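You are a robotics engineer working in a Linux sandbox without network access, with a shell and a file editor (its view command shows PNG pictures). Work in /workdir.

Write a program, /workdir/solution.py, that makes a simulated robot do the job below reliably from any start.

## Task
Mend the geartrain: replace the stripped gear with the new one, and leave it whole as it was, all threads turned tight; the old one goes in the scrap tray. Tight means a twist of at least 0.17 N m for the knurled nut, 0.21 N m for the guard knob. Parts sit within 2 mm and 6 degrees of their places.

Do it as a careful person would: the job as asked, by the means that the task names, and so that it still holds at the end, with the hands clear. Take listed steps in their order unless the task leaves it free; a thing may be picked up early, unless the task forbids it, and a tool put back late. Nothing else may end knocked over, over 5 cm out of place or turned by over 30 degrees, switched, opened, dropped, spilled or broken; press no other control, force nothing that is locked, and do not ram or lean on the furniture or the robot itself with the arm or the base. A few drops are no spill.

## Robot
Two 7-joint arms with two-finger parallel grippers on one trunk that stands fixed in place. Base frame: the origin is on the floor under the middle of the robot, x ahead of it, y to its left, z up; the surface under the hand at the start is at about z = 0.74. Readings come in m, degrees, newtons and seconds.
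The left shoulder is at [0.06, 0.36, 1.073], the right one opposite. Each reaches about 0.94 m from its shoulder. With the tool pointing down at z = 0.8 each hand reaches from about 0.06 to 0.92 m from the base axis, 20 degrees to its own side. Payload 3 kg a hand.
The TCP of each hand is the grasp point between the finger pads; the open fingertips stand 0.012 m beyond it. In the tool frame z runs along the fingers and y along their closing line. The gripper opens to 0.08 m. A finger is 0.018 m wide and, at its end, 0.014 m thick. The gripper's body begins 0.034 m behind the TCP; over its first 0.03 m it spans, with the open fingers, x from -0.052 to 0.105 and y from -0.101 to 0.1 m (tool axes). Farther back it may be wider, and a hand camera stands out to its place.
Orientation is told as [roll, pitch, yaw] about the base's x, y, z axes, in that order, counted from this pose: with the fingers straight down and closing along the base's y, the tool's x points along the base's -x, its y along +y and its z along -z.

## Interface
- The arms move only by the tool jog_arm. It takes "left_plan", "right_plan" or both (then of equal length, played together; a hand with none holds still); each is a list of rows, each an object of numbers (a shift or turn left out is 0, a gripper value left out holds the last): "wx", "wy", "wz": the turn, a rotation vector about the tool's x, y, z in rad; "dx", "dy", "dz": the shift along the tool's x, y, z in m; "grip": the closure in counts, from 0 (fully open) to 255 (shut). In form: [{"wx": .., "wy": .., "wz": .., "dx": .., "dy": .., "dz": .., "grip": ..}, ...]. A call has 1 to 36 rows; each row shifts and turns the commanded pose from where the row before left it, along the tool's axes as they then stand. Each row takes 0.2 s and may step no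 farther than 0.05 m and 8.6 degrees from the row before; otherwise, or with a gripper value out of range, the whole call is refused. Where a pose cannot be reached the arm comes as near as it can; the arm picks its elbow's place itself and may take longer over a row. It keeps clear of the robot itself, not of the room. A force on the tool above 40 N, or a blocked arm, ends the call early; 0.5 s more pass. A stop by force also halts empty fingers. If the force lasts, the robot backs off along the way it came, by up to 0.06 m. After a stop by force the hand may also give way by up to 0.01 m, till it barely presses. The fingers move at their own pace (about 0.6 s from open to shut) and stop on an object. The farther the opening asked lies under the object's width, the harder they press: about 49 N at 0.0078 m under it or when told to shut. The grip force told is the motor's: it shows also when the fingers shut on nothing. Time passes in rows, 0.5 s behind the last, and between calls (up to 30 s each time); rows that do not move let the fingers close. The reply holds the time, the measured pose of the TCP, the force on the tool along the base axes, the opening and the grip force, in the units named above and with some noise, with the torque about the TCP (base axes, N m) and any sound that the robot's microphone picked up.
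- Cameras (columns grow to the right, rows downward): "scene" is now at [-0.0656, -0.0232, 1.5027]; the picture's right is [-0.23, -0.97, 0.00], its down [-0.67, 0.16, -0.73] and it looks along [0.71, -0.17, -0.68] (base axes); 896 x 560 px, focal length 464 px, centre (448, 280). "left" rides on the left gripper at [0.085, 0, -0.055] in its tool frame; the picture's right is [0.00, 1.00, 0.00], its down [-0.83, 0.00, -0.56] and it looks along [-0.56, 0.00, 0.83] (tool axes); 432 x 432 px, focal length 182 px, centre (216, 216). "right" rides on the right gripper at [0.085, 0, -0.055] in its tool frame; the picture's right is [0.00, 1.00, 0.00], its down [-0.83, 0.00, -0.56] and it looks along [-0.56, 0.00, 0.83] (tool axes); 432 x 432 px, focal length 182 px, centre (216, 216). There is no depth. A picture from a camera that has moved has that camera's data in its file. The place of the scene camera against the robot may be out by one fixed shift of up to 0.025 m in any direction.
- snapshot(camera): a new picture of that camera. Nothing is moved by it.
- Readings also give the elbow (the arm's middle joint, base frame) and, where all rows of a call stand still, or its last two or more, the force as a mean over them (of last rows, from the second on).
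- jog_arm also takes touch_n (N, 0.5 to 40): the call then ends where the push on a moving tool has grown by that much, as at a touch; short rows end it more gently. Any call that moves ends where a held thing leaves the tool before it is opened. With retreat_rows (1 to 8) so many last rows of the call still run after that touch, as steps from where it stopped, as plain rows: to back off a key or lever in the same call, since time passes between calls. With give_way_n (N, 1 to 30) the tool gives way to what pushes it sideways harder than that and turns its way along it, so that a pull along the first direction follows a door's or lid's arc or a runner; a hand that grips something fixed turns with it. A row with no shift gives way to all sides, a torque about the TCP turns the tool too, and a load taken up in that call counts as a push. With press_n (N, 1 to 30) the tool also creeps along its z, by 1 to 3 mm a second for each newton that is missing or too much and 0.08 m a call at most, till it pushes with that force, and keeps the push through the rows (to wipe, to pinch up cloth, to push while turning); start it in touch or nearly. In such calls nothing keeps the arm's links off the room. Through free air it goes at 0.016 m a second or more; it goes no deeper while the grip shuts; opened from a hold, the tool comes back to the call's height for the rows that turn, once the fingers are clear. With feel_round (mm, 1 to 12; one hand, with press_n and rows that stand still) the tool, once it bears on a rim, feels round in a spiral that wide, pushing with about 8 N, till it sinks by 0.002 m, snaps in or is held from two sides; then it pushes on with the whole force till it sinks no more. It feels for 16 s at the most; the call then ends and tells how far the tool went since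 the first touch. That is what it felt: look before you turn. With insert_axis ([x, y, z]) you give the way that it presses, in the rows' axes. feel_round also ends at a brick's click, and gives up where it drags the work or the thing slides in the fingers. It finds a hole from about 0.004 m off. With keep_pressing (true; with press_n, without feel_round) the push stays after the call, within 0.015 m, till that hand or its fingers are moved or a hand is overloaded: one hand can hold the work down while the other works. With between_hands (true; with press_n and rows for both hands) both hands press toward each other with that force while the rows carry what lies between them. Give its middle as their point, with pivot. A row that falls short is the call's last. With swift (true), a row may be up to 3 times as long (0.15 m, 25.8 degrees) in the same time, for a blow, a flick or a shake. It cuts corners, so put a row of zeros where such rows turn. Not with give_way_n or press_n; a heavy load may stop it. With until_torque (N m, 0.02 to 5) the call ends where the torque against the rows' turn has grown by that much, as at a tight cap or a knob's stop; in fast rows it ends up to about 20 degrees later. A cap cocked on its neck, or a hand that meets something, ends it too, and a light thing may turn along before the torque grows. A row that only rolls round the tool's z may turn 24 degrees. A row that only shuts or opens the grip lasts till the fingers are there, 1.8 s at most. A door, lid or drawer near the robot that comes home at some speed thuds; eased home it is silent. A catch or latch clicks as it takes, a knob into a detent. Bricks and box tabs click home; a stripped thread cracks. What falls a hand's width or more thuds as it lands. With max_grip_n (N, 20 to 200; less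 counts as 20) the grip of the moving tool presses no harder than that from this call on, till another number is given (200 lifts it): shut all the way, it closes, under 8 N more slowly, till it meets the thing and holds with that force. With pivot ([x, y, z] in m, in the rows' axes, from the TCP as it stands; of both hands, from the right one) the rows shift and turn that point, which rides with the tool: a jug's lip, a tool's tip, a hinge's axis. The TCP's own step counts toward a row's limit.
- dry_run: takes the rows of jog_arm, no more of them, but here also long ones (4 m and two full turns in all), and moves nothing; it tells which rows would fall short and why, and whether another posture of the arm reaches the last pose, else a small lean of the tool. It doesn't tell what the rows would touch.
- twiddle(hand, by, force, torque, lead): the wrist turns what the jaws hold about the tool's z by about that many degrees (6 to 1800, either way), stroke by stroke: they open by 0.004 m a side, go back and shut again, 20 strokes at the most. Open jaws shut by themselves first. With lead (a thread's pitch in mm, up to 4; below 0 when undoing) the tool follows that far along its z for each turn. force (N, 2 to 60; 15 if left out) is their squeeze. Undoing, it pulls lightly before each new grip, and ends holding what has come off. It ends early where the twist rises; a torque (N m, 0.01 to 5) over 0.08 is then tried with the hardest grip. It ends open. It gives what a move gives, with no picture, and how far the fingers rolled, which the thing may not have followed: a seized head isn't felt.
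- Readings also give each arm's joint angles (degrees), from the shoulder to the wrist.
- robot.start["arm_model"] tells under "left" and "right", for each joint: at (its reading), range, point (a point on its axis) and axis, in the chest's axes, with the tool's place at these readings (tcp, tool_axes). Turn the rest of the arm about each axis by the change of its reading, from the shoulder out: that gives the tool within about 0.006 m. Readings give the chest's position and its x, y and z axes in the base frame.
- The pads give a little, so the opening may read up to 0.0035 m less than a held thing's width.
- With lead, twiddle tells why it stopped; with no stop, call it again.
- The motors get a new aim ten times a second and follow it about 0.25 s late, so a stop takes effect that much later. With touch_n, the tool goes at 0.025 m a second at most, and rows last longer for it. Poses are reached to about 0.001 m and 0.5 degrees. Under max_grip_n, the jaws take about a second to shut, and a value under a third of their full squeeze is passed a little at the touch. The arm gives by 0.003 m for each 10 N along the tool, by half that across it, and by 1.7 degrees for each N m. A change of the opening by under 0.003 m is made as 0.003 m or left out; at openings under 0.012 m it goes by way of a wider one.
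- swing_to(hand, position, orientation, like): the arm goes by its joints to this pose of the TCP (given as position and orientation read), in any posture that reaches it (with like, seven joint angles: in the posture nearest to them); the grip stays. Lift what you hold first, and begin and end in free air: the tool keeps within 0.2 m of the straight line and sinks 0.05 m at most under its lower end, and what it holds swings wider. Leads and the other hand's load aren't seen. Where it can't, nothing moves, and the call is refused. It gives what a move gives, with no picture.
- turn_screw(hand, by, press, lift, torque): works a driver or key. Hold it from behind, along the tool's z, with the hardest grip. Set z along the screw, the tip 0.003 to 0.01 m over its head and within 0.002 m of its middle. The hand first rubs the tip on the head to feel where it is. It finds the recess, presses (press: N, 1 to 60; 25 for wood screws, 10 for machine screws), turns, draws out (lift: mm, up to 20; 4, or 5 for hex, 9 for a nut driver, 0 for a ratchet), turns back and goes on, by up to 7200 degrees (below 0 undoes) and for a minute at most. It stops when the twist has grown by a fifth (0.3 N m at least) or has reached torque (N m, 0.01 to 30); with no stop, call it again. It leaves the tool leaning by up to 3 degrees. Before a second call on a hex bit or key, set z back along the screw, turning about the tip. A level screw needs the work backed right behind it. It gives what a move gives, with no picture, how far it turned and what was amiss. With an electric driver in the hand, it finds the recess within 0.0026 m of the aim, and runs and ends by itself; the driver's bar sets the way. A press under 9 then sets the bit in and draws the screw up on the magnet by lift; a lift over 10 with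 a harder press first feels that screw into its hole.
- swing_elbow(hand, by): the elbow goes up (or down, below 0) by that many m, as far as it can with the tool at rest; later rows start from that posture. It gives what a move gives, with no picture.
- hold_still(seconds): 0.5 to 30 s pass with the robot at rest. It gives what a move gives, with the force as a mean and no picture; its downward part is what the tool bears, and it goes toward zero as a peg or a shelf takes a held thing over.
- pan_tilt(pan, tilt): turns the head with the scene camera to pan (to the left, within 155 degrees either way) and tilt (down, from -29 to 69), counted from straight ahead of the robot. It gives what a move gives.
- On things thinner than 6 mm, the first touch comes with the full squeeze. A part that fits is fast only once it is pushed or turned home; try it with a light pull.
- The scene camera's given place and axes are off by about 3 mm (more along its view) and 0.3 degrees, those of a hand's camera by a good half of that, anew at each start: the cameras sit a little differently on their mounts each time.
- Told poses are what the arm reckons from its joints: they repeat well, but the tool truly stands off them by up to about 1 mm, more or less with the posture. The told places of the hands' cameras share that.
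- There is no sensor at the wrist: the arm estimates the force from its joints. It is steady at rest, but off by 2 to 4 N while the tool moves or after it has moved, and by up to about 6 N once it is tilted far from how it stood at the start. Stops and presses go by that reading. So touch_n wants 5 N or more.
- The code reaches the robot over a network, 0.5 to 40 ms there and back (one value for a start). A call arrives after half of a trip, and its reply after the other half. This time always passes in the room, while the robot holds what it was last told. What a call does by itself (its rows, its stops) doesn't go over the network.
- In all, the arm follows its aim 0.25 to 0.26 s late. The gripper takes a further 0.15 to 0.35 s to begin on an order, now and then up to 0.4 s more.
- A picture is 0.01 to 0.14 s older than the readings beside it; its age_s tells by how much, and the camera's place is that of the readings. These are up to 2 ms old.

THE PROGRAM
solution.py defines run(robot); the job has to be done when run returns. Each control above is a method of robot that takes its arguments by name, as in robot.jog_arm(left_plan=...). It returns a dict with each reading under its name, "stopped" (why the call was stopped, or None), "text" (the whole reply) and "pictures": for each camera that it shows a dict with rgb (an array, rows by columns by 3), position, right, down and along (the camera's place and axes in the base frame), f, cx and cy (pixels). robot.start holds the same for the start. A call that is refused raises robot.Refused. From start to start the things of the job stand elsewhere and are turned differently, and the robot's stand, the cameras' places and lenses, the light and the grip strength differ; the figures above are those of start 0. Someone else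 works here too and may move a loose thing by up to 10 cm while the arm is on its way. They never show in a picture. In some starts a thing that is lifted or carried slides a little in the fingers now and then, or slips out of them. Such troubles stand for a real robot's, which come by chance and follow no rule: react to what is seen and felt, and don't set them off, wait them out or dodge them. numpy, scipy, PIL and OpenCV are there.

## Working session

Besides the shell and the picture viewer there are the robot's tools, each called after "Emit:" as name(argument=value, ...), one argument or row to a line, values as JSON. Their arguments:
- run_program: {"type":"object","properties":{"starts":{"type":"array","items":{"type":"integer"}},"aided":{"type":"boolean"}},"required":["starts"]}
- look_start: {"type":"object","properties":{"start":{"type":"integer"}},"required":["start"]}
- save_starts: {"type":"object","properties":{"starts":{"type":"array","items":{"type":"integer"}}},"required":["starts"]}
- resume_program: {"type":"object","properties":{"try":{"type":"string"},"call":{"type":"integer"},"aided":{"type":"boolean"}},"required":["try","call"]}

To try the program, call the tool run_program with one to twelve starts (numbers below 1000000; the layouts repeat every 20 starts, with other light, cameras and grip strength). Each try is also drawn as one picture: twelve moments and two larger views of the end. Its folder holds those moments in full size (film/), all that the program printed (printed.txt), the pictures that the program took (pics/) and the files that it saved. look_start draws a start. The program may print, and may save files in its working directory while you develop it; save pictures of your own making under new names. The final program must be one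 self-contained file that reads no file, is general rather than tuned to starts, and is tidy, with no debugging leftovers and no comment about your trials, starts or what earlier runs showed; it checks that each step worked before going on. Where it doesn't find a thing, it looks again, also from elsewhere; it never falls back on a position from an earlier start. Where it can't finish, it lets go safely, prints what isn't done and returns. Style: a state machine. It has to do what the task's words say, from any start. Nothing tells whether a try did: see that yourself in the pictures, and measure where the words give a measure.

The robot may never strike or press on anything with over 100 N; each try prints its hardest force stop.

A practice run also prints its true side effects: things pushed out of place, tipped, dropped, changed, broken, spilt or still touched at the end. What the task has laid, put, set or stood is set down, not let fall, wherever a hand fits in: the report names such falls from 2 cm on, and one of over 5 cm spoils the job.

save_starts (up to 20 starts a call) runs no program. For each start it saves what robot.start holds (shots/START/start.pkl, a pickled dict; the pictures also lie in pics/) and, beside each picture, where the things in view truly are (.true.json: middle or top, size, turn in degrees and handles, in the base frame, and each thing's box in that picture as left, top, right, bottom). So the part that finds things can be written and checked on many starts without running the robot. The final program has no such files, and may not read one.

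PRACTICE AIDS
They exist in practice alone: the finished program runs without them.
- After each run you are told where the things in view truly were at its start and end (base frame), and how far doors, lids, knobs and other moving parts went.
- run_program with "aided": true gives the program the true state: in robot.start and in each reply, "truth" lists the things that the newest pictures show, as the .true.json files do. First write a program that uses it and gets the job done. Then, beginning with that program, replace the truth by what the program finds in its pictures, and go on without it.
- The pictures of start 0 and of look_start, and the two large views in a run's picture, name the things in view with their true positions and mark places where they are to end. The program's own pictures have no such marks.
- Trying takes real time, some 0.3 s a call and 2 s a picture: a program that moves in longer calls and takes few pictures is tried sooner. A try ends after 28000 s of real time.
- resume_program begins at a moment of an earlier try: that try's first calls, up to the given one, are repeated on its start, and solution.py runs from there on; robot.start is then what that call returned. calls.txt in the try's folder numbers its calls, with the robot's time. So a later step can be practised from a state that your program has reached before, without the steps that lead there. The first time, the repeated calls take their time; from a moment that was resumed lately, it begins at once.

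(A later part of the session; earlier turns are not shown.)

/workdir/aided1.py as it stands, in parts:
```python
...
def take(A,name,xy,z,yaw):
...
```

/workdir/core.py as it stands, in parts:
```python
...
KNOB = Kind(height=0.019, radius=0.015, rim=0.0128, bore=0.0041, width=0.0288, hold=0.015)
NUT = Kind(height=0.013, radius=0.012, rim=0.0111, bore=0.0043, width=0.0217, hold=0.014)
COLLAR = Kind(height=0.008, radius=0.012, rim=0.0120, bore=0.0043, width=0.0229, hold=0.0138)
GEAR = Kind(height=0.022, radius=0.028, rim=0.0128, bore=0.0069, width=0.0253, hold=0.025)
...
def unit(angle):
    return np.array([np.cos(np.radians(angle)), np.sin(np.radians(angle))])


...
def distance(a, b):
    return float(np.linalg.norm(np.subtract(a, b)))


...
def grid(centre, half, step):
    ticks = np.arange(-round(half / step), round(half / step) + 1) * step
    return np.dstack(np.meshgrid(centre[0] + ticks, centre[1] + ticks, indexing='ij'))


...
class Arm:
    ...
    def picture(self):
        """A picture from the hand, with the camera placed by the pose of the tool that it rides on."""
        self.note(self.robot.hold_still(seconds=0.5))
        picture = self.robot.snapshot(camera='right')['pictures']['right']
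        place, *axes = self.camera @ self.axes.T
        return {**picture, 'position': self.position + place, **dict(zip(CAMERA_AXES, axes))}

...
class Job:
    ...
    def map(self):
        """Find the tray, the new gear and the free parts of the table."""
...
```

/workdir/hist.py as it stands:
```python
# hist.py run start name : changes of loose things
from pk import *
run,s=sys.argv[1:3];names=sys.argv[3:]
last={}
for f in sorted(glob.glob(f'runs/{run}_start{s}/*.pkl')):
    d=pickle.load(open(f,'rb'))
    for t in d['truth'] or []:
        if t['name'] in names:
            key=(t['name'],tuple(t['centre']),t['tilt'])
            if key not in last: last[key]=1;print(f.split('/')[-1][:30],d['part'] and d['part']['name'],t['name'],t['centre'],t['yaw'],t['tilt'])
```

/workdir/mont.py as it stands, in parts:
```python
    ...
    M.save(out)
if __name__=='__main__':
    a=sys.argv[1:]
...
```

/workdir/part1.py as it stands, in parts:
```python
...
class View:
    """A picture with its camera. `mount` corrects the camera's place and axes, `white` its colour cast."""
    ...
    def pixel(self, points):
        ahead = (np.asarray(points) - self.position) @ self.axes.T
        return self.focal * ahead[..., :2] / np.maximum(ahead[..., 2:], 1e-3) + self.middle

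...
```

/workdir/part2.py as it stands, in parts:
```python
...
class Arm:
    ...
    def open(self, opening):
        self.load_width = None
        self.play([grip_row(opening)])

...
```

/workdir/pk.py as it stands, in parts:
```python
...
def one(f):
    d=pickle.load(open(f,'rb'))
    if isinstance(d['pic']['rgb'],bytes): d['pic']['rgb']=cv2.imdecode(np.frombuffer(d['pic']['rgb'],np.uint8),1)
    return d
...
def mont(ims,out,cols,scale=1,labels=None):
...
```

Emit:
run_program(
  starts=[0,1,2,3,4,6,8,12,14,15,16,18],
  aided=true,
)

```text
start 0: the program ran to its end; ended at 428 s after 240 calls; force stops 2, the hardest at 60 N; side effects: gear knob1 on the floor; picture: runs/013_start0/film.png
truly, at the start (base frame, m): small gear middle [0.665, -0.176, 0.771], turned -90.0 degrees; thrust collar middle [0.665, -0.176, 0.786], turned -90.0 degrees; new gear middle [0.634, -0.514, 0.751], turned -119.0 degrees; thrust collar middle [0.665, -0.222, 0.786], turned -90.0 degrees; large gear middle [0.665, -0.276, 0.771], turned -90.0 degrees; thrust collar middle [0.665, -0.276, 0.786], turned -90.0 degrees; gear guard middle [0.665, -0.23, 0.828], turned -90.0 degrees; knurled nut middle [0.665, -0.176, 0.797], turned -90.0 degrees; knurled nut middle [0.665, -0.222, 0.797], turned -90.0 degrees; knurled nut middle [0.665, -0.276, 0.797], turned -90.0 degrees; guard knob middle [0.665, -0.134, 0.829], turned -90.0 degrees; guard knob middle [0.665, -0.326, 0.829], turned -90.0 degrees; stripped gear middle [0.665, -0.222, 0.771], turned -90.0 degrees; scrap tray top [0.67, 0.03, 0.744], turned -90.0 degrees; gear leaflet middle [0.874, -0.005, 0.873], turned -95.0 degrees; scrap tray middle [0.67, 0.03, 0.754], turned -90.0 degrees
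truly, at the end (base frame, m): small gear middle [0.665, -0.176, 0.771], turned -90.0 degrees; thrust collar middle [0.665, -0.176, 0.786], turned -90.0 degrees; new gear middle [0.603, -0.449, 0.751], turned -122.0 degrees; thrust collar middle [0.665, -0.222, 0.786], turned -90.0 degrees; large gear middle [0.665, -0.276, 0.771], turned -90.0 degrees; thrust collar middle [0.665, -0.276, 0.786], turned -90.0 degrees; gear guard middle [0.574, -0.23, 0.754], turned -92.0 degrees; knurled nut middle [0.665, -0.176, 0.797], turned -90.0 degrees; knurled nut middle [0.665, -0.222, 0.797], turned -90.0 degrees; knurled nut middle [0.665, -0.276, 0.797], turned -90.0 degrees; guard knob middle [0.192, -0.178, 0.009], turned 39.0 degrees; guard knob middle [0.51, -0.326, 0.755], turned -90.0 degrees; stripped gear middle [0.665, -0.222, 0.771], turned -90.0 degrees; scrap tray top [0.67, 0.03, 0.744], turned -90.0 degrees; scrap tray middle [0.67, 0.03, 0.754], turned -90.0 degrees; gear leaflet middle [0.874, -0.005, 0.873], turned -95.0 degrees
right knob v 46 -> [-96, 155] z 15 tilt 90
left knob v 43 -> [52, 473] z -731 tilt 0
left knob trouble the hand did not get where it was going
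guard trouble the hand did not get where it was going
nut trouble the hand did not get where it was going
collar trouble the hand did not get where it was going
stripped gear trouble the hand did not get where it was going
new gear trouble it is not where it was
guard v 39 -> [0, 91] z 14 tilt 0

start 1: the program ran to its end; ended at 662 s after 410 calls; force stops 0; side effects: none; picture: runs/013_start1/film.png
truly, at the start (base frame, m): small gear middle [0.615, 0.024, 0.771], turned -90.0 degrees; thrust collar middle [0.615, 0.024, 0.786], turned -90.0 degrees; new gear middle [0.619, -0.242, 0.751], turned -174.0 degrees; thrust collar middle [0.615, -0.022, 0.786], turned -90.0 degrees; large gear middle [0.615, -0.076, 0.771], turned -90.0 degrees; thrust collar middle [0.615, -0.076, 0.786], turned -90.0 degrees; gear guard middle [0.615, -0.03, 0.828], turned -90.0 degrees; knurled nut middle [0.615, 0.024, 0.797], turned -90.0 degrees; knurled nut middle [0.615, -0.022, 0.797], turned -90.0 degrees; knurled nut middle [0.615, -0.076, 0.797], turned -90.0 degrees; guard knob middle [0.615, 0.066, 0.829], turned -90.0 degrees; guard knob middle [0.615, -0.126, 0.829], turned -90.0 degrees; stripped gear middle [0.615, -0.022, 0.771], turned -90.0 degrees; scrap tray top [0.62, 0.23, 0.744], turned -90.0 degrees; scrap tray middle [0.62, 0.23, 0.754], turned -90.0 degrees; gear leaflet middle [0.815, 0.288, 0.873], turned -94.0 degrees
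truly, at the end (base frame, m): small gear middle [0.615, 0.024, 0.771], turned -90.0 degrees; thrust collar middle [0.615, 0.024, 0.786], turned -90.0 degrees; new gear middle [0.571, -0.008, 0.773], turned -180.0 degrees; thrust collar middle [0.6, -0.04, 0.768], turned -162.0 degrees; large gear middle [0.615, -0.076, 0.771], turned -90.0 degrees; thrust collar middle [0.615, -0.076, 0.786], turned -90.0 degrees; gear guard middle [0.483, -0.021, 0.759], turned -85.0 degrees; knurled nut middle [0.615, 0.024, 0.797], turned -90.0 degrees; knurled nut middle [0.593, -0.024, 0.762], turned -39.0 degrees; knurled nut middle [0.615, -0.076, 0.797], turned -90.0 degrees; guard knob middle [0.539, 0.062, 0.749], turned -131.0 degrees; guard knob middle [0.552, -0.129, 0.755], turned -90.0 degrees; stripped gear middle [0.535, -0.018, 0.751], turned -83.0 degrees; scrap tray top [0.62, 0.23, 0.744], turned -90.0 degrees; scrap tray middle [0.62, 0.23, 0.754], turned -90.0 degrees; gear leaflet middle [0.815, 0.288, 0.873], turned -94.0 degrees
right knob v 45 -> [-96, 63] z 15 tilt 90
left knob v 16 -> [89, 89] z 9 tilt 0
nut v 40 -> [8, 41] z 22 tilt 0
collar v 26 -> [8, 29] z 34 tilt 4
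stripped gear v 46 -> [12, 72] z 19 tilt 19
new gear v 19 -> [22, 44] z 33 tilt 29
guard v 51 -> [9, 132] z 19 tilt 11

start 2: the program ran to its end; ended at 663 s after 407 calls; force stops 0; side effects: none; picture: runs/013_start2/film.png
truly, at the start (base frame, m): small gear middle [0.715, -0.126, 0.771], turned -90.0 degrees; thrust collar middle [0.715, -0.126, 0.786], turned -90.0 degrees; new gear middle [0.57, -0.159, 0.751], turned 38.0 degrees; thrust collar middle [0.715, -0.172, 0.786], turned -90.0 degrees; large gear middle [0.715, -0.226, 0.771], turned -90.0 degrees; thrust collar middle [0.715, -0.226, 0.786], turned -90.0 degrees; gear guard middle [0.715, -0.18, 0.828], turned -90.0 degrees; knurled nut middle [0.715, -0.126, 0.797], turned -90.0 degrees; knurled nut middle [0.715, -0.172, 0.797], turned -90.0 degrees; knurled nut middle [0.715, -0.226, 0.797], turned -90.0 degrees; guard knob middle [0.715, -0.084, 0.829], turned -90.0 degrees; guard knob middle [0.715, -0.276, 0.829], turned -90.0 degrees; stripped gear middle [0.715, -0.172, 0.771], turned -90.0 degrees; scrap tray top [0.72, 0.08, 0.744], turned -90.0 degrees; scrap tray middle [0.72, 0.08, 0.754], turned -90.0 degrees
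truly, at the end (base frame, m): small gear middle [0.715, -0.126, 0.771], turned -90.0 degrees; thrust collar middle [0.715, -0.126, 0.786], turned -90.0 degrees; new gear middle [0.674, -0.171, 0.768], turned 35.0 degrees; large gear middle [0.715, -0.226, 0.771], turned -90.0 degrees; thrust collar middle [0.715, -0.226, 0.786], turned -90.0 degrees; gear guard middle [0.586, -0.21, 0.754], turned -64.0 degrees; knurled nut middle [0.715, -0.126, 0.797], turned -90.0 degrees; knurled nut middle [0.611, -0.144, 0.746], turned -62.0 degrees; knurled nut middle [0.715, -0.226, 0.797], turned -90.0 degrees; guard knob middle [0.504, -0.085, 0.749], turned -132.0 degrees; guard knob middle [0.566, -0.312, 0.749], turned -88.0 degrees; stripped gear middle [0.632, -0.173, 0.759], turned -106.0 degrees; scrap tray top [0.72, 0.08, 0.744], turned -90.0 degrees; scrap tray middle [0.72, 0.08, 0.754], turned -90.0 degrees; pump leaflet middle [0.966, -0.4, 0.873], turned 90.0 degrees; gear leaflet middle [0.933, 0.065, 0.873], turned -94.0 degrees
right knob v 26 -> [-97, 25] z 90 tilt 0
left knob v 42 -> [95, 211] z 9 tilt 180
nut v 25 -> [21, 72] z 11 tilt 89
collar v 43 -> [8, 42] z 20 tilt 0
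stripped gear v 41 -> [7, 42] z 35 tilt 0
new gear v 11 -> [8, 22] z 65 tilt 21
guard v 40 -> [-30, 129] z 14 tilt 135

start 3: the program ran to its end; ended at 670 s after 407 calls; force stops 0; side effects: none; picture: runs/013_start3/film.png
truly, at the start (base frame, m): small gear middle [0.665, -0.026, 0.771], turned -90.0 degrees; thrust collar middle [0.665, -0.026, 0.786], turned -90.0 degrees; new gear middle [0.581, -0.298, 0.751], turned 25.0 degrees; thrust collar middle [0.665, -0.072, 0.786], turned -90.0 degrees; large gear middle [0.665, -0.126, 0.771], turned -90.0 degrees; thrust collar middle [0.665, -0.126, 0.786], turned -90.0 degrees; gear guard middle [0.665, -0.08, 0.828], turned -90.0 degrees; knurled nut middle [0.665, -0.026, 0.797], turned -90.0 degrees; knurled nut middle [0.665, -0.072, 0.797], turned -90.0 degrees; knurled nut middle [0.665, -0.126, 0.797], turned -90.0 degrees; guard knob middle [0.665, 0.016, 0.829], turned -90.0 degrees; guard knob middle [0.665, -0.176, 0.829], turned -90.0 degrees; stripped gear middle [0.665, -0.072, 0.771], turned -90.0 degrees; scrap tray top [0.708, 0.102, 0.744], turned -179.0 degrees; scrap tray middle [0.708, 0.102, 0.754], turned -179.0 degrees; gear leaflet middle [0.934, 0.157, 0.873], turned -94.0 degrees
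truly, at the end (base frame, m): small gear middle [0.665, -0.026, 0.771], turned -90.0 degrees; thrust collar middle [0.665, -0.026, 0.786], turned -90.0 degrees; new gear middle [0.627, -0.093, 0.777], turned 75.0 degrees; thrust collar middle [0.638, -0.075, 0.76], turned -102.0 degrees; large gear middle [0.665, -0.126, 0.771], turned -90.0 degrees; thrust collar middle [0.665, -0.126, 0.786], turned -90.0 degrees; gear guard middle [0.627, -0.081, 0.812], turned -90.0 degrees; knurled nut middle [0.665, -0.026, 0.797], turned -90.0 degrees; knurled nut middle [0.58, -0.078, 0.747], turned -47.0 degrees; knurled nut middle [0.665, -0.126, 0.797], turned -90.0 degrees; guard knob middle [0.633, 0.013, 0.765], turned -18.0 degrees; guard knob middle [0.567, -0.138, 0.749], turned 130.0 degrees; stripped gear middle [0.596, -0.066, 0.766], turned -78.0 degrees; scrap tray top [0.708, 0.102, 0.744], turned -179.0 degrees; scrap tray middle [0.708, 0.102, 0.754], turned -179.0 degrees; pump leaflet middle [0.916, -0.3, 0.873], turned 90.0 degrees
right knob v 16 -> [-58, 98] z 9 tilt 180
left knob v 37 -> [93, 32] z 25 tilt 0
nut v 13 -> [2, 84] z 6 tilt 0
collar v 34 -> [6, 33] z 28 tilt 53
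stripped gear v 47 -> [14, 54] z 29 tilt 20
new gear v 26 -> [-12, 38] z 37 tilt 23
guard v 30 -> [-1, 38] z 72 tilt 31

start 4: the program ran to its end; ended at 649 s after 407 calls; force stops 0; side effects: gear idler nut on the floor; picture: runs/013_start4/film.png
truly, at the start (base frame, m): small gear middle [0.715, -0.126, 0.771], turned -90.0 degrees; thrust collar middle [0.715, -0.126, 0.786], turned -90.0 degrees; new gear middle [0.767, -0.401, 0.751], turned 152.0 degrees; thrust collar middle [0.715, -0.172, 0.786], turned -90.0 degrees; large gear middle [0.715, -0.226, 0.771], turned -90.0 degrees; thrust collar middle [0.715, -0.226, 0.786], turned -90.0 degrees; gear guard middle [0.715, -0.18, 0.828], turned -90.0 degrees; knurled nut middle [0.715, -0.126, 0.797], turned -90.0 degrees; knurled nut middle [0.715, -0.172, 0.797], turned -90.0 degrees; knurled nut middle [0.715, -0.226, 0.797], turned -90.0 degrees; guard knob middle [0.715, -0.084, 0.829], turned -90.0 degrees; guard knob middle [0.715, -0.276, 0.829], turned -90.0 degrees; stripped gear middle [0.715, -0.172, 0.771], turned -90.0 degrees; scrap tray top [0.72, 0.08, 0.744], turned -90.0 degrees; scrap tray middle [0.72, 0.08, 0.754], turned -90.0 degrees; gear leaflet middle [0.977, 0.073, 0.873], turned -73.0 degrees
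truly, at the end (base frame, m): small gear middle [0.715, -0.126, 0.771], turned -90.0 degrees; thrust collar middle [0.715, -0.126, 0.786], turned -90.0 degrees; new gear middle [0.671, -0.173, 0.775], turned 152.0 degrees; thrust collar middle [0.682, -0.169, 0.76], turned -79.0 degrees; large gear middle [0.715, -0.226, 0.771], turned -90.0 degrees; thrust collar middle [0.715, -0.226, 0.786], turned -90.0 degrees; gear guard middle [0.606, -0.163, 0.765], turned -99.0 degrees; knurled nut middle [0.715, -0.126, 0.797], turned -90.0 degrees; knurled nut middle [0.397, 1.822, 0.011], turned 65.0 degrees; knurled nut middle [0.715, -0.226, 0.797], turned -90.0 degrees; guard knob middle [0.642, -0.123, 0.749], turned -168.0 degrees; guard knob middle [0.628, -0.258, 0.749], turned -72.0 degrees; stripped gear middle [0.641, -0.182, 0.751], turned -113.0 degrees; scrap tray top [0.72, 0.08, 0.744], turned -90.0 degrees; scrap tray middle [0.72, 0.08, 0.754], turned -90.0 degrees; pump leaflet middle [0.966, -0.4, 0.873], turned 90.0 degrees
right knob v 25 -> [-96, 25] z 90 tilt 0
left knob v 43 -> [103, 123] z 9 tilt 180
nut v 33 -> [30, 72] z 11 tilt 89
collar v 40 -> [8, 39] z 20 tilt 0
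stripped gear v 51 -> [-2, 74] z 11 tilt 0
new gear v 43 -> [7, 44] z 35 tilt 4
guard v 30 -> [17, 109] z 25 tilt 26

start 6: the program ran to its end; ended at 644 s after 401 calls; force stops 1, the hardest at 40 N; side effects: gear knob2 on the floor; picture: runs/013_start6/film.png
truly, at the start (base frame, m): small gear middle [0.665, -0.126, 0.771], turned -90.0 degrees; thrust collar middle [0.665, -0.126, 0.786], turned -90.0 degrees; new gear middle [0.569, -0.229, 0.751], turned 17.0 degrees; thrust collar middle [0.665, -0.172, 0.786], turned -90.0 degrees; large gear middle [0.665, -0.226, 0.771], turned -90.0 degrees; thrust collar middle [0.665, -0.226, 0.786], turned -90.0 degrees; gear guard middle [0.665, -0.18, 0.828], turned -90.0 degrees; knurled nut middle [0.665, -0.126, 0.797], turned -90.0 degrees; knurled nut middle [0.665, -0.172, 0.797], turned -90.0 degrees; knurled nut middle [0.665, -0.226, 0.797], turned -90.0 degrees; guard knob middle [0.665, -0.084, 0.829], turned -90.0 degrees; guard knob middle [0.665, -0.276, 0.829], turned -90.0 degrees; stripped gear middle [0.665, -0.172, 0.771], turned -90.0 degrees; scrap tray top [0.67, 0.08, 0.744], turned -90.0 degrees; scrap tray middle [0.67, 0.08, 0.754], turned -90.0 degrees
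truly, at the end (base frame, m): small gear middle [0.665, -0.126, 0.771], turned -90.0 degrees; thrust collar middle [0.665, -0.126, 0.786], turned -90.0 degrees; new gear middle [0.587, -0.188, 0.751], turned 102.0 degrees; thrust collar middle [0.588, -0.098, 0.744], turned 148.0 degrees; large gear middle [0.665, -0.226, 0.771], turned -90.0 degrees; thrust collar middle [0.665, -0.226, 0.786], turned -90.0 degrees; gear guard middle [0.599, -0.184, 0.772], turned -67.0 degrees; knurled nut middle [0.665, -0.126, 0.797], turned -90.0 degrees; knurled nut middle [0.534, -0.172, 0.751], turned 12.0 degrees; knurled nut middle [0.665, -0.226, 0.797], turned -90.0 degrees; guard knob middle [0.543, -0.085, 0.749], turned -136.0 degrees; stripped gear middle [0.629, -0.157, 0.768], turned -80.0 degrees; scrap tray top [0.67, 0.08, 0.744], turned -90.0 degrees; scrap tray middle [0.67, 0.08, 0.754], turned -90.0 degrees; pump leaflet middle [0.949, -0.385, 0.874], turned 74.0 degrees; fuse cover middle [0.62, 0.545, 0.776], turned -90.0 degrees
right knob v 42 -> [-83, -901] z -725 tilt 90
right knob trouble the hand did not get where it was going
left knob v 35 -> [96, 122] z 9 tilt 180
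nut v 21 -> [8, 131] z 11 tilt 90
collar v 19 -> [82, 77] z 4 tilt 180
stripped gear v 29 -> [20, 36] z 28 tilt 6
new gear v 24 -> [-9, 79] z 23 tilt 29
guard v 15 -> [-4, 66] z 32 tilt 139

start 8: the program ran to its end; ended at 592 s after 355 calls; force stops 0; side effects: none; picture: runs/013_start8/film.png
truly, at the start (base frame, m): small gear middle [0.715, -0.076, 0.771], turned -90.0 degrees; new gear middle [0.669, -0.311, 0.751], turned -36.0 degrees; large gear middle [0.715, -0.176, 0.771], turned -90.0 degrees; gear guard middle [0.715, -0.13, 0.828], turned -90.0 degrees; knurled nut middle [0.715, -0.076, 0.797], turned -90.0 degrees; knurled nut middle [0.715, -0.122, 0.797], turned -90.0 degrees; knurled nut middle [0.715, -0.176, 0.797], turned -90.0 degrees; guard knob middle [0.715, -0.034, 0.829], turned -90.0 degrees; guard knob middle [0.715, -0.226, 0.829], turned -90.0 degrees; stripped gear middle [0.715, -0.122, 0.771], turned -90.0 degrees; scrap tray top [0.72, 0.13, 0.744], turned -90.0 degrees; scrap tray middle [0.72, 0.13, 0.754], turned -90.0 degrees
truly, at the end (base frame, m): small gear middle [0.715, -0.076, 0.771], turned -90.0 degrees; thrust collar middle [0.715, -0.076, 0.786], turned -90.0 degrees; new gear middle [0.669, -0.312, 0.751], turned -37.0 degrees; thrust collar middle [0.69, -0.1, 0.768], turned 72.0 degrees; large gear middle [0.715, -0.176, 0.771], turned -90.0 degrees; thrust collar middle [0.715, -0.176, 0.786], turned -90.0 degrees; gear guard middle [0.549, -0.131, 0.754], turned -90.0 degrees; knurled nut middle [0.715, -0.076, 0.797], turned -90.0 degrees; knurled nut middle [0.626, -0.113, 0.746], turned -21.0 degrees; knurled nut middle [0.715, -0.176, 0.797], turned -90.0 degrees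; guard knob middle [0.651, -0.035, 0.749], turned -132.0 degrees; guard knob middle [0.652, -0.228, 0.755], turned -89.0 degrees; stripped gear middle [0.581, -0.169, 0.756], turned -7.0 degrees; scrap tray top [0.72, 0.13, 0.744], turned -90.0 degrees; scrap tray middle [0.72, 0.13, 0.754], turned -90.0 degrees
right knob v 45 -> [-98, 63] z 15 tilt 90
left knob v 38 -> [95, 64] z 9 tilt 180
nut v 23 -> [17, 89] z 6 tilt 0
collar v 25 -> [9, 37] z 28 tilt 90
stripped gear v 43 -> [-39, 134] z 16 tilt 10
new gear trouble it slipped out of the fingers
guard trouble it is not where it was

start 12: the program ran to its end; ended at 666 s after 412 calls; force stops 0; side effects: none; picture: runs/013_start12/film.png
truly, at the start (base frame, m): small gear middle [0.665, -0.076, 0.771], turned -90.0 degrees; thrust collar middle [0.665, -0.076, 0.786], turned -90.0 degrees; new gear middle [0.572, -0.426, 0.751], turned -3.0 degrees; thrust collar middle [0.665, -0.122, 0.786], turned -90.0 degrees; large gear middle [0.665, -0.176, 0.771], turned -90.0 degrees; thrust collar middle [0.665, -0.176, 0.786], turned -90.0 degrees; gear guard middle [0.665, -0.13, 0.828], turned -90.0 degrees; knurled nut middle [0.665, -0.076, 0.797], turned -90.0 degrees; knurled nut middle [0.665, -0.122, 0.797], turned -90.0 degrees; knurled nut middle [0.665, -0.176, 0.797], turned -90.0 degrees; guard knob middle [0.665, -0.034, 0.829], turned -90.0 degrees; guard knob middle [0.665, -0.226, 0.829], turned -90.0 degrees; stripped gear middle [0.665, -0.122, 0.771], turned -90.0 degrees; scrap tray top [0.67, 0.13, 0.744], turned -90.0 degrees; scrap tray middle [0.67, 0.13, 0.754], turned -90.0 degrees; pump leaflet middle [0.916, -0.35, 0.873], turned 90.0 degrees
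truly, at the end (base frame, m): small gear middle [0.665, -0.076, 0.771], turned -89.0 degrees; thrust collar middle [0.665, -0.076, 0.786], turned -90.0 degrees; new gear middle [0.605, -0.132, 0.753], turned -176.0 degrees; thrust collar middle [0.574, -0.079, 0.744], turned -84.0 degrees; large gear middle [0.665, -0.176, 0.771], turned -90.0 degrees; thrust collar middle [0.665, -0.176, 0.786], turned -90.0 degrees; gear guard middle [0.61, -0.129, 0.778], turned -91.0 degrees; knurled nut middle [0.665, -0.076, 0.797], turned -90.0 degrees; knurled nut middle [0.554, -0.091, 0.746], turned -37.0 degrees; knurled nut middle [0.665, -0.176, 0.797], turned -90.0 degrees; guard knob middle [0.16, -0.031, 0.061], turned -104.0 degrees; guard knob middle [0.602, -0.225, 0.78], turned -53.0 degrees; stripped gear middle [0.541, -0.113, 0.751], turned -55.0 degrees; scrap tray top [0.67, 0.13, 0.744], turned -90.0 degrees; scrap tray middle [0.67, 0.13, 0.754], turned -90.0 degrees; pump leaflet middle [0.916, -0.35, 0.873], turned 90.0 degrees
right knob v 19 -> [-96, 21] z 89 tilt 0
left knob v 19 -> [99, 505] z -679 tilt 90
nut v 36 -> [27, 102] z 6 tilt 0
collar v 34 -> [51, 91] z 4 tilt 0
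stripped gear v 24 -> [9, 90] z 11 tilt 178
new gear v 16 -> [-1, 56] z 27 tilt 155
guard v 48 -> [1, 55] z 38 tilt 10

start 14: the program ran to its end; ended at 653 s after 410 calls; force stops 0; side effects: none; picture: runs/013_start14/film.png
truly, at the start (base frame, m): small gear middle [0.665, -0.176, 0.771], turned -90.0 degrees; thrust collar middle [0.665, -0.176, 0.786], turned -90.0 degrees; new gear middle [0.584, -0.361, 0.751], turned -77.0 degrees; thrust collar middle [0.665, -0.222, 0.786], turned -90.0 degrees; large gear middle [0.665, -0.276, 0.771], turned -90.0 degrees; thrust collar middle [0.665, -0.276, 0.786], turned -90.0 degrees; gear guard middle [0.665, -0.23, 0.828], turned -90.0 degrees; knurled nut middle [0.665, -0.176, 0.797], turned -90.0 degrees; knurled nut middle [0.665, -0.222, 0.797], turned -90.0 degrees; knurled nut middle [0.665, -0.276, 0.797], turned -90.0 degrees; guard knob middle [0.665, -0.134, 0.829], turned -90.0 degrees; guard knob middle [0.665, -0.326, 0.829], turned -90.0 degrees; stripped gear middle [0.665, -0.222, 0.771], turned -90.0 degrees; scrap tray top [0.67, 0.03, 0.744], turned -90.0 degrees; scrap tray middle [0.67, 0.03, 0.754], turned -90.0 degrees; gear leaflet middle [0.893, 0.016, 0.873], turned -90.0 degrees
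truly, at the end (base frame, m): small gear middle [0.665, -0.176, 0.771], turned -90.0 degrees; thrust collar middle [0.665, -0.176, 0.786], turned -90.0 degrees; new gear middle [0.641, -0.228, 0.784], turned -97.0 degrees; thrust collar middle [0.573, -0.222, 0.744], turned -100.0 degrees; large gear middle [0.665, -0.276, 0.771], turned -90.0 degrees; thrust collar middle [0.665, -0.276, 0.786], turned -90.0 degrees; gear guard middle [0.61, -0.232, 0.796], turned -92.0 degrees; knurled nut middle [0.665, -0.176, 0.797], turned -90.0 degrees; knurled nut middle [0.596, -0.223, 0.75], turned -121.0 degrees; knurled nut middle [0.665, -0.276, 0.797], turned -90.0 degrees; guard knob middle [0.502, -0.133, 0.749], turned -39.0 degrees; guard knob middle [0.585, -0.35, 0.749], turned -180.0 degrees; stripped gear middle [0.606, -0.222, 0.769], turned -90.0 degrees; scrap tray top [0.67, 0.03, 0.744], turned -90.0 degrees; scrap tray middle [0.67, 0.03, 0.754], turned -90.0 degrees; pump leaflet middle [0.916, -0.45, 0.873], turned 90.0 degrees
right knob v 8 -> [-102, 62] z 16 tilt 137
left knob v 34 -> [97, 164] z 9 tilt 0
nut v 44 -> [9, 46] z 22 tilt 0
collar v 48 -> [8, 93] z 4 tilt 180
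stripped gear v 57 -> [9, 59] z 29 tilt 5
new gear v 14 -> [0, 25] z 44 tilt 90
guard v 22 -> [-2, 56] z 56 tilt 93

start 15: the program ran to its end; ended at 655 s after 409 calls; force stops 0; side effects: none; picture: runs/013_start15/film.png
truly, at the start (base frame, m): small gear middle [0.715, -0.076, 0.771], turned -90.0 degrees; thrust collar middle [0.715, -0.076, 0.786], turned -90.0 degrees; new gear middle [0.638, -0.291, 0.751], turned 141.0 degrees; thrust collar middle [0.715, -0.122, 0.786], turned -90.0 degrees; large gear middle [0.715, -0.176, 0.771], turned -90.0 degrees; thrust collar middle [0.715, -0.176, 0.786], turned -90.0 degrees; gear guard middle [0.715, -0.13, 0.828], turned -90.0 degrees; knurled nut middle [0.715, -0.076, 0.797], turned -90.0 degrees; knurled nut middle [0.715, -0.122, 0.797], turned -90.0 degrees; knurled nut middle [0.715, -0.176, 0.797], turned -90.0 degrees; guard knob middle [0.715, -0.034, 0.829], turned -90.0 degrees; guard knob middle [0.715, -0.226, 0.829], turned -90.0 degrees; stripped gear middle [0.715, -0.122, 0.771], turned -90.0 degrees; scrap tray top [0.731, 0.063, 0.744], turned -160.0 degrees; scrap tray middle [0.731, 0.063, 0.754], turned -160.0 degrees
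truly, at the end (base frame, m): small gear middle [0.715, -0.076, 0.771], turned -90.0 degrees; thrust collar middle [0.715, -0.076, 0.786], turned -90.0 degrees; new gear middle [0.691, -0.123, 0.786], turned 119.0 degrees; thrust collar middle [0.635, -0.113, 0.744], turned -145.0 degrees; large gear middle [0.715, -0.176, 0.771], turned -90.0 degrees; thrust collar middle [0.715, -0.176, 0.786], turned -90.0 degrees; gear guard middle [0.642, -0.13, 0.775], turned -85.0 degrees; knurled nut middle [0.715, -0.076, 0.797], turned -90.0 degrees; knurled nut middle [0.659, -0.125, 0.751], turned -91.0 degrees; knurled nut middle [0.715, -0.176, 0.797], turned -90.0 degrees; guard knob middle [0.628, -0.035, 0.749], turned -131.0 degrees; guard knob middle [0.603, -0.216, 0.749], turned 89.0 degrees; stripped gear middle [0.601, -0.088, 0.751], turned -116.0 degrees; scrap tray top [0.731, 0.063, 0.744], turned -160.0 degrees; scrap tray middle [0.731, 0.063, 0.754], turned -160.0 degrees; pump leaflet middle [0.966, -0.35, 0.873], turned 90.0 degrees
right knob v 35 -> [-87, 99] z 9 tilt 0
left knob v 46 -> [95, 87] z 9 tilt 180
nut v 41 -> [7, 40] z 22 tilt 0
collar v 42 -> [7, 42] z 33 tilt 0
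stripped gear v 47 -> [28, 120] z 11 tilt 180
new gear v 27 -> [8, 24] z 46 tilt 61
guard v 18 -> [0, 73] z 35 tilt 4

start 16: the program ran to its end; ended at 657 s after 408 calls; force stops 1, the hardest at 40 N; side effects: none; picture: runs/013_start16/film.png
truly, at the start (base frame, m): small gear middle [0.715, -0.076, 0.771], turned -90.0 degrees; thrust collar middle [0.715, -0.076, 0.786], turned -90.0 degrees; new gear middle [0.719, -0.36, 0.751], turned -103.0 degrees; thrust collar middle [0.715, -0.122, 0.786], turned -90.0 degrees; large gear middle [0.715, -0.176, 0.771], turned -90.0 degrees; thrust collar middle [0.715, -0.176, 0.786], turned -90.0 degrees; gear guard middle [0.715, -0.13, 0.828], turned -90.0 degrees; knurled nut middle [0.715, -0.076, 0.797], turned -90.0 degrees; knurled nut middle [0.715, -0.122, 0.797], turned -90.0 degrees; knurled nut middle [0.715, -0.176, 0.797], turned -90.0 degrees; guard knob middle [0.715, -0.034, 0.829], turned -90.0 degrees; guard knob middle [0.715, -0.226, 0.829], turned -90.0 degrees; stripped gear middle [0.715, -0.122, 0.771], turned -90.0 degrees; scrap tray top [0.72, 0.13, 0.744], turned -90.0 degrees; scrap tray middle [0.72, 0.13, 0.754], turned -90.0 degrees; gear leaflet middle [0.951, 0.112, 0.873], turned -95.0 degrees
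truly, at the end (base frame, m): small gear middle [0.715, -0.076, 0.771], turned -90.0 degrees; thrust collar middle [0.715, -0.076, 0.786], turned -90.0 degrees; new gear middle [0.659, -0.099, 0.764], turned -89.0 degrees; thrust collar middle [0.651, -0.119, 0.744], turned -90.0 degrees; large gear middle [0.715, -0.176, 0.771], turned -90.0 degrees; thrust collar middle [0.715, -0.176, 0.786], turned -90.0 degrees; gear guard middle [0.635, -0.145, 0.788], turned -94.0 degrees; knurled nut middle [0.715, -0.076, 0.797], turned -90.0 degrees; knurled nut middle [0.615, -0.125, 0.746], turned -43.0 degrees; knurled nut middle [0.715, -0.176, 0.797], turned -90.0 degrees; guard knob middle [0.691, -0.025, 0.771], turned -97.0 degrees; guard knob middle [0.562, -0.246, 0.749], turned -98.0 degrees; stripped gear middle [0.623, -0.116, 0.763], turned -102.0 degrees; scrap tray top [0.72, 0.13, 0.744], turned -90.0 degrees; scrap tray middle [0.72, 0.13, 0.754], turned -90.0 degrees; pump leaflet middle [0.966, -0.35, 0.873], turned 90.0 degrees
right knob v 43 -> [-116, 153] z 9 tilt 180
left knob v 15 -> [105, 24] z 31 tilt 90
nut v 21 -> [6, 88] z 6 tilt 0
collar v 45 -> [11, 64] z 4 tilt 180
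stripped gear v 33 -> [11, 81] z 23 tilt 8
new gear v 9 -> [31, 56] z 24 tilt 160
guard v 70 -> [-15, 80] z 48 tilt 19

start 18: the program ran to its end; ended at 537 s after 314 calls; force stops 0; side effects: gear knob2 on the floor; picture: runs/013_start18/film.png
truly, at the start (base frame, m): small gear middle [0.715, -0.176, 0.771], turned -90.0 degrees; new gear middle [0.691, -0.444, 0.751], turned 41.0 degrees; large gear middle [0.715, -0.276, 0.771], turned -90.0 degrees; thrust collar middle [0.715, -0.276, 0.786], turned -90.0 degrees; gear guard middle [0.715, -0.23, 0.828], turned -90.0 degrees; knurled nut middle [0.715, -0.176, 0.797], turned -90.0 degrees; knurled nut middle [0.715, -0.222, 0.797], turned -90.0 degrees; knurled nut middle [0.715, -0.276, 0.797], turned -90.0 degrees; guard knob middle [0.715, -0.134, 0.829], turned -90.0 degrees; guard knob middle [0.715, -0.326, 0.829], turned -90.0 degrees; stripped gear middle [0.715, -0.222, 0.771], turned -90.0 degrees; scrap tray top [0.72, 0.03, 0.744], turned -90.0 degrees; scrap tray middle [0.72, 0.03, 0.754], turned -90.0 degrees
truly, at the end (base frame, m): small gear middle [0.715, -0.176, 0.771], turned -90.0 degrees; thrust collar middle [0.715, -0.176, 0.786], turned -90.0 degrees; new gear middle [0.691, -0.444, 0.751], turned 41.0 degrees; thrust collar middle [0.644, -0.205, 0.744], turned -144.0 degrees; large gear middle [0.715, -0.276, 0.771], turned -90.0 degrees; thrust collar middle [0.715, -0.276, 0.786], turned -90.0 degrees; gear guard middle [0.561, -0.231, 0.754], turned -90.0 degrees; knurled nut middle [0.715, -0.176, 0.797], turned -90.0 degrees; knurled nut middle [0.636, -0.382, 0.751], turned 96.0 degrees; knurled nut middle [0.715, -0.276, 0.797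], turned -90.0 degrees; guard knob middle [0.503, -0.154, 0.749], turned -117.0 degrees; guard knob middle [0.672, -0.343, 0.015], turned -24.0 degrees; stripped gear middle [0.716, -0.222, 0.771], turned -90.0 degrees; scrap tray top [0.72, 0.03, 0.744], turned -90.0 degrees; scrap tray middle [0.72, 0.03, 0.754], turned -90.0 degrees; pump leaflet middle [0.966, -0.45, 0.873], turned 90.0 degrees
right knob v 28 -> [-113, 43] z -725 tilt 90
left knob v 17 -> [76, 212] z 9 tilt 180
guard trouble something lies where it was to be set down
nut v 35 -> [-152, 79] z 11 tilt 89
collar v 37 -> [5, 37] z 28 tilt 90
stripped gear trouble the hand did not get where it was going
new gear trouble the hand did not get where it was going
guard trouble it is not where it was
```

```bash
cd /workdir && cat > drops.py <<'E'
from pk import *
import re
def drops():
    out=[]
    for s in (0,1,2,3,4,6,8,12,14,15,16,18):
        log=open(f'runs/013_start{s}/log.txt').read()
        for m in re.finditer(r'DROP (.*?) (\{.*\})',log):
            name,t=m.group(1),eval(m.group(2));tag=name.replace(' ','')
            if t['centre'][2]<.7: continue
            c=sorted(glob.glob(f'runs/013_start{s}/*close_{tag}.pkl'));h=sorted(glob.glob(f'runs/013_start{s}/*high_{tag}.pkl'))
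            if len(c)==4: out.append(dict(s=s,name=name,t=t,close=c,high=h))
    return out
def crop(d,c,half=.03,n=150):
    from core import View
    v=View(d['pic'],d['mount'],d['white']);px=v.pixel(np.array(c));r=half*182/np.linalg.norm(v.position-c)
    M=np.array([[2*r/n,0,px[0]-r],[0,2*r/n,px[1]-r]])
    im=cv2.warpAffine(d['pic']['rgb'],M,(n,n),flags=cv2.INTER_CUBIC|cv2.WARP_INVERSE_MAP)
    return (255*(im/255.)**.75).astype(np.uint8)
if __name__=='__main__':
    D=drops();print(len(D))
    ims=[];lab=[]
    pick=[(0,'right knob'),(2,'left knob'),(14,'right knob'),(16,'left knob'),(2,'nut'),(1,'nut'),(8,'collar'),(3,'collar'),(12,'stripped gear'),(15,'new gear'),(16,'new gear'),(1,'collar')]
    for e in D:
        if (e['s'],e['name']) in pick:
            for f in e['close']: ims.append(crop(one(f),np.array(e['t']['centre']),.045 if 'gear' in e['name'] else .03));lab.append(f"{e['s']} {e['name']} {e['t']['tilt']}")
    mont(ims,'a.png',8,1,lab)
E
python3 drops.py
```

```text
71
```

View /workdir/view/a.png

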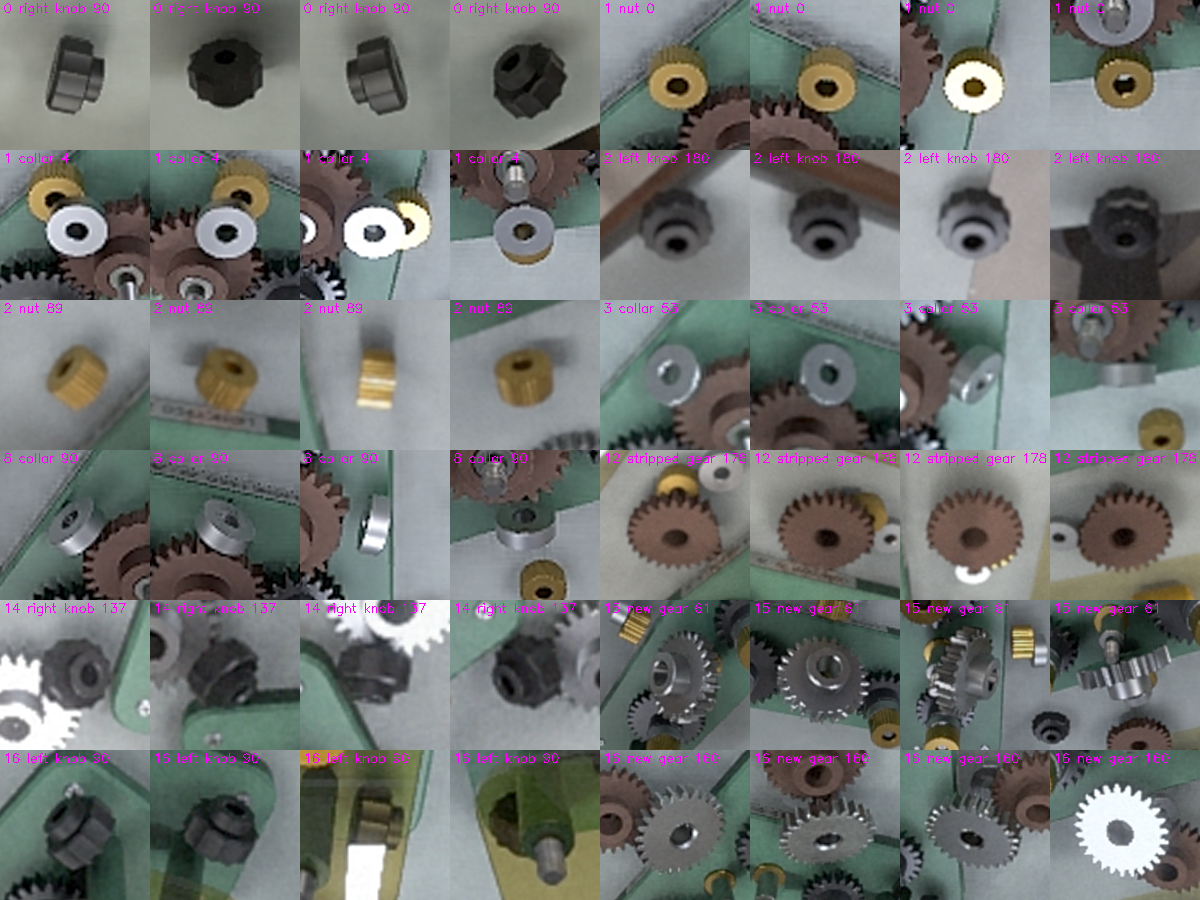

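```bash
cd /workdir && cat > pose.py <<'E'
from core import *
BODY={KNOB:((0.009,0,0.006),(0.0142,0.006,0.018)),NUT:((0.0113,0,0.013),),COLLAR:((0.012,0,0.008),),GEAR:((0.026,0,0.010),(0.0128,0.010,0.022))}
P=dict(floor=0.002,bias=0.1,n=20)
def sphere(count):
    z=1-(2*np.arange(count)+1)/count
    return np.c_[np.sqrt(1-z**2)[:,None]*unit(137.508*np.arange(count)).T,z]
def edge_field(view,blur):
    rgb=np.asarray(view.picture['rgb'],np.float32)
    log=cv2.GaussianBlur(np.log(cv2.resize(rgb,None,fx=2,fy=2,interpolation=cv2.INTER_CUBIC).clip(0)+15),(0,0),blur[0])
    gy,gx=np.gradient(log,0.5,axis=(0,1))
    field=((gx+1j*gy)**2).sum(-1)/((gx**2+gy**2).sum(-1)+P['floor'])
    field[2*view.rows:]=0
    return np.pad(ndimage.gaussian_filter(field,blur[1]).astype(np.complex64),0)
def outline(kind,centre,axes,camera):
    """Ends of short pieces of the edges that a round part would show, and which are in sight"""
    body=BODY[kind];n=P['n']
    pieces=[]
    def circle(r,z,n):
        p=np.c_[r*unit(np.arange(n+1)*360/n).T,np.full(n+1,z)];return np.stack([p[:-1],p[1:]],1)
    for r,lo,hi in body:
        pieces+=[circle(r,lo,n),circle(r,hi,n)]
        for side in (r,-r):
            p=np.c_[np.zeros(4),np.full(4,side),np.linspace(lo,hi,4)];pieces.append(np.stack([p[:-1],p[1:]],1))
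    pieces+=[circle(kind.bore,z,n//2) for z in (0,kind.height)]
    pieces=np.vstack(pieces)
    sight=(camera-centre)/distance(camera,centre)
    across=np.cross(axes,sight+1e-6);across/=np.linalg.norm(across,axis=1,keepdims=True)
    frames=np.stack([np.cross(across,axes),across,axes],1)
    rays=pieces.mean(1)[None,:,None]+(frames@sight)[:,None,None]*np.arange(.001,.04,.0025)[:,None]
    radius,z=np.hypot(rays[...,0],rays[...,1]),rays[...,2]
    hidden=np.any([(radius<r-.0003)&(z>lo+.0001)&(z<hi-.0001) for r,lo,hi in body],axis=(0,3))
    return centre+np.einsum('pek,akj->apej',pieces-(0,0,kind.height/2),frames),~hidden
def agreement(views,fields,kind,centre,axes,shifts):
    total=0;norm=0
    for view,field in zip(views,fields):
        ends,shown=outline(kind,centre,axes,view.position)
        order=np.argsort(~shown,axis=1,kind='stable')[:,:shown.sum(1).max()]
        ends=np.take_along_axis(ends,order[...,None,None],1);shown=np.take_along_axis(shown,order,1)
        px=2*view.pixel(ends)+.5
        run=(px[:,:,1]-px[:,:,0])@(1,1j)+1e-9
        length=abs(run)*distance(view.position,centre)/view.focal/2*shown*100
        weights=(-(run.conj()/abs(run))**2*length).astype(np.complex64)
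        W=field.shape[1]
        at=(np.round(px.mean(2))@(1,W)).astype(np.int32)
        moved=(np.round(2*(view.pixel(centre+shifts)-view.pixel(centre)))@(1,W)).astype(np.int32)
        vals=field.take(at[:,:,None]+moved,mode='clip')
        total=total+(weights[:,None]@vals)[:,0].real
        norm=norm+length.sum(1)[:,None]
    return total/norm**P.get('pow',.5)/norm.mean()**(1-P.get('pow',.5))
def cube(half,step):
    t=np.arange(-half,half+1e-9,step);return np.stack(np.meshgrid(t,t,t),-1).reshape(-1,3)
def find_pose(views,kind,near,reach,zs,known=()):
    coarse=[edge_field(v,(1.5,2.0)) for v in views];fine=[edge_field(v,(1.2,.5)) for v in views]
    axes=sphere(100)
    if len(BODY[kind])==1: axes=axes[:50]
    shifts=cube(.009,.003);cands=[]
    for xy in grid(near,reach,.021).reshape(-1,2):
        for z in zs:
            c=np.r_[xy,z];s=agreement(views,coarse,kind,c,axes,shifts)
            for k in known: s[:,np.linalg.norm(c+shifts-k,axis=1)<.012]=-1
            for _ in range(2):
                a,b=np.unravel_index(s.argmax(),s.shape);cands.append((s[a,b],c+shifts[b],axes[a]));s[axes@axes[a]>.5]=-1
    cands.sort(key=lambda c:-c[0]);out=[]
    for s0,c,a in cands[:8]:
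        for step,spread,fields in ((.0012,.25,coarse),(.0008,.15,fine),(.0004,.06,fine)):
            axes=a+spread*np.vstack([np.zeros(3),sphere(24)]);axes/=np.linalg.norm(axes,axis=1,keepdims=True)
            shifts=cube(2*step,step);s=agreement(views,fields,kind,c,axes,shifts)
            i,j=np.unravel_index(s.argmax(),s.shape);c,a,sc=c+shifts[j],axes[i],s[i,j]
        out.append((sc,c,a,s0))
    return sorted(out,key=lambda o:-o[0])
E
cat > u8.py <<'E'
from drops import *
import pose,time
from pose import *
from multiprocessing import Pool
cv2.setNumThreads(1)
K={'right knob':KNOB,'left knob':KNOB,'nut':NUT,'collar':COLLAR,'stripped gear':GEAR,'new gear':GEAR}
exec(' '.join(sys.argv[1:]))
def go(e):
    ds=[one(f) for f in e['close']];views=[View(d['pic'],d['mount'],d['white'],262) for d in ds]
    c=np.array(e['t']['centre']);kind=K[e['name']];t0=time.time();table=ds[0]['table']
    known=[t['centre'] for d in ds for t in d['truth'] if 'centre' in t and distance(t['centre'],c)>.003 and 'guard'!=t['name'][5:]]
    zs=table+np.arange(.012,.1 if c[2]>.765 else .04,.021)
    r=find_pose(views,kind,np.array(ds[0]['part']['xy']),.021,zs,np.unique(known,axis=0))
    sc,p,a,s0=r[0];tilt=np.degrees(np.arccos(a[2]));tt=e['t']['tilt']
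    if len(BODY[kind])==1: tilt=min(tilt,180-tilt);tt=min(tt,180-tt)
    other=[x[0] for x in r if distance(x[1],p)>.006 or abs(x[2]@a if len(BODY[kind])>1 else abs(x[2]@a)-0)<.7 or (len(BODY[kind])>1 and x[2]@a<0)]
    return e['s'],e['name'],tt,round(tilt),round(distance(p,c)*1e3,1),round(sc,2),round(max(other,default=0),2),round(time.time()-t0)
D=[e for e in drops() if e['name']!='guard']
with Pool(2) as p: R=p.map(go,D,1)
bad=[r for r in R if r[4]>3 or abs(r[2]-r[3])>12];good=[r for r in R if r not in bad]
print(len(good),'/',len(R),'err',np.mean([r[4] for r in good]).round(2),'tilt',np.mean([abs(r[2]-r[3]) for r in good]).round(1),'time',np.mean([r[-1] for r in R]).round(1))
for n in ('knob','nut','collar','gear'): print(n,sorted((float(r[5]),float(r[6])) for r in good if n in r[1])[:7])
for r in bad: print(*r)
E
export OMP_NUM_THREADS=1 OPENBLAS_NUM_THREADS=1; time python3 u8.py
```

```text
41 / 61 err 1.07 tilt 2.7 time 2.2
knob [(0.54, 0.34), (0.55, 0.52), (0.56, 0.42), (0.6, 0.41), (0.67, 0.42), (0.68, 0.63), (0.69, 0.48)]
nut [(0.7, 0.38), (0.73, 0.4), (0.75, 0.48), (0.75, 0.51), (0.81, 0.0), (0.83, 0.5), (0.85, 0.48)]
collar [(0.61, 0.45), (0.66, 0.43), (0.7, 0.41), (0.7, 0.44), (0.72, 0.36), (0.78, 0.48), (0.79, 0.32)]
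gear [(0.28, 0.25), (0.33, 0.27), (0.39, 0.33)]
2 right knob 0 81 91.7 0.47 0.43 4
2 stripped gear 0 11 5.4 0.35 0.34 4
2 new gear 21 135 16.6 0.29 0.29 4
3 new gear 23 122 28.2 0.29 0.29 4
4 right knob 0 15 85.3 0.42 0.32 4
4 left knob 180 73 40.2 0.13 0.11 2
4 stripped gear 0 11 4.9 0.36 0.3 2
4 new gear 4 152 39.0 0.26 0.23 4
6 stripped gear 6 7 7.6 0.33 0.27 4
6 new gear 29 12 12.5 0.27 0.24 2
8 stripped gear 10 14 6.0 0.31 0.25 2
12 right knob 0 19 83.8 0.41 0.38 4
12 stripped gear 178 168 14.1 0.35 0.32 2
12 new gear 155 161 45.9 0.22 0.21 4
14 stripped gear 5 156 17.5 0.25 0.24 4
14 new gear 90 90 3.4 0.32 0.32 4
15 stripped gear 180 11 4.7 0.27 0.26 2
15 new gear 61 160 43.4 0.27 0.24 4
16 stripped gear 8 175 24.8 0.28 0.27 2
16 new gear 160 54 36.0 0.26 0.25 2
real	1m5.465s
user	1m59.584s
sys	0m8.535s
```

```bash
cd /workdir && python3 - <<'E'
s=open('pose.py').read()
s=s.replace("""        pieces+=[circle(r,lo,n),circle(r,hi,n)]
""","""        if r>.02:
            for z in (lo,hi):
                p=circle(r,z,P.get('nt',30))[:,:1];pieces.append(p*np.array([[1-P.get('tl',.07),1-P.get('tl',.07),1],[1+P.get('tl',.07),1+P.get('tl',.07),1]]))
            continue
        pieces+=[circle(r,lo,n),circle(r,hi,n)]
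""").replace("hidden=np.any([(radius<r-.0003)","hidden=np.any([(radius<r-.0003+.003*(r>.02))")
s=s.replace("kind,near,reach,zs,known=()):\n    coarse=[edge_field(v,(1.5,2.0)) for v in views];fine=[edge_field(v,(1.2,.5))","kind,near,reach,zs,known=()):\n    coarse=[edge_field(v,(P.get('b',1.5),P.get('c',2.0))) for v in views];fine=[edge_field(v,(P.get('b2',1.2),P.get('c2',.5)))")
open('pose.py','w').write(s)
s=open('u8.py').read()
s=s.replace("exec(' '","ONLY=''\nexec(' '").replace("if e['name']!='guard']","if e['name']!='guard' and ONLY in e['name']]")
open('u8.py','w').write(s)
E
export OMP_NUM_THREADS=1 OPENBLAS_NUM_THREADS=1; python3 u8.py "ONLY='gear'" | grep -v '\[\]'; python3 u8.py "ONLY='gear';P.update(b=1.0,c2=1.0,b2=1.0)" | grep -v '\[\]';  python3 hist.py 013 4 'guard knob' | tail -3
```

```text
18 / 19 err 1.17 tilt 1.8 time 3.2
gear [(0.36, 0.26), (0.39, 0.36), (0.41, 0.28), (0.44, 0.24), (0.45, 0.24), (0.51, 0.27), (0.51, 0.29)]
15 new gear 61 99 49.9 0.35 0.33 4
19 / 19 err 1.01 tilt 1.8 time 3.4
gear [(0.33, 0.23), (0.36, 0.31), (0.38, 0.31), (0.39, 0.27), (0.41, 0.21), (0.42, 0.23), (0.47, 0.19)]
073_seen_in_hand-lift_off-pick guard guard knob [0.52, -0.296, 0.755] -50.0 0
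074_high_guard.pkl guard guard knob [0.642, -0.123, 0.749] -168.0 180
074_high_guard.pkl guard guard knob [0.628, -0.258, 0.749] -72.0 180
```

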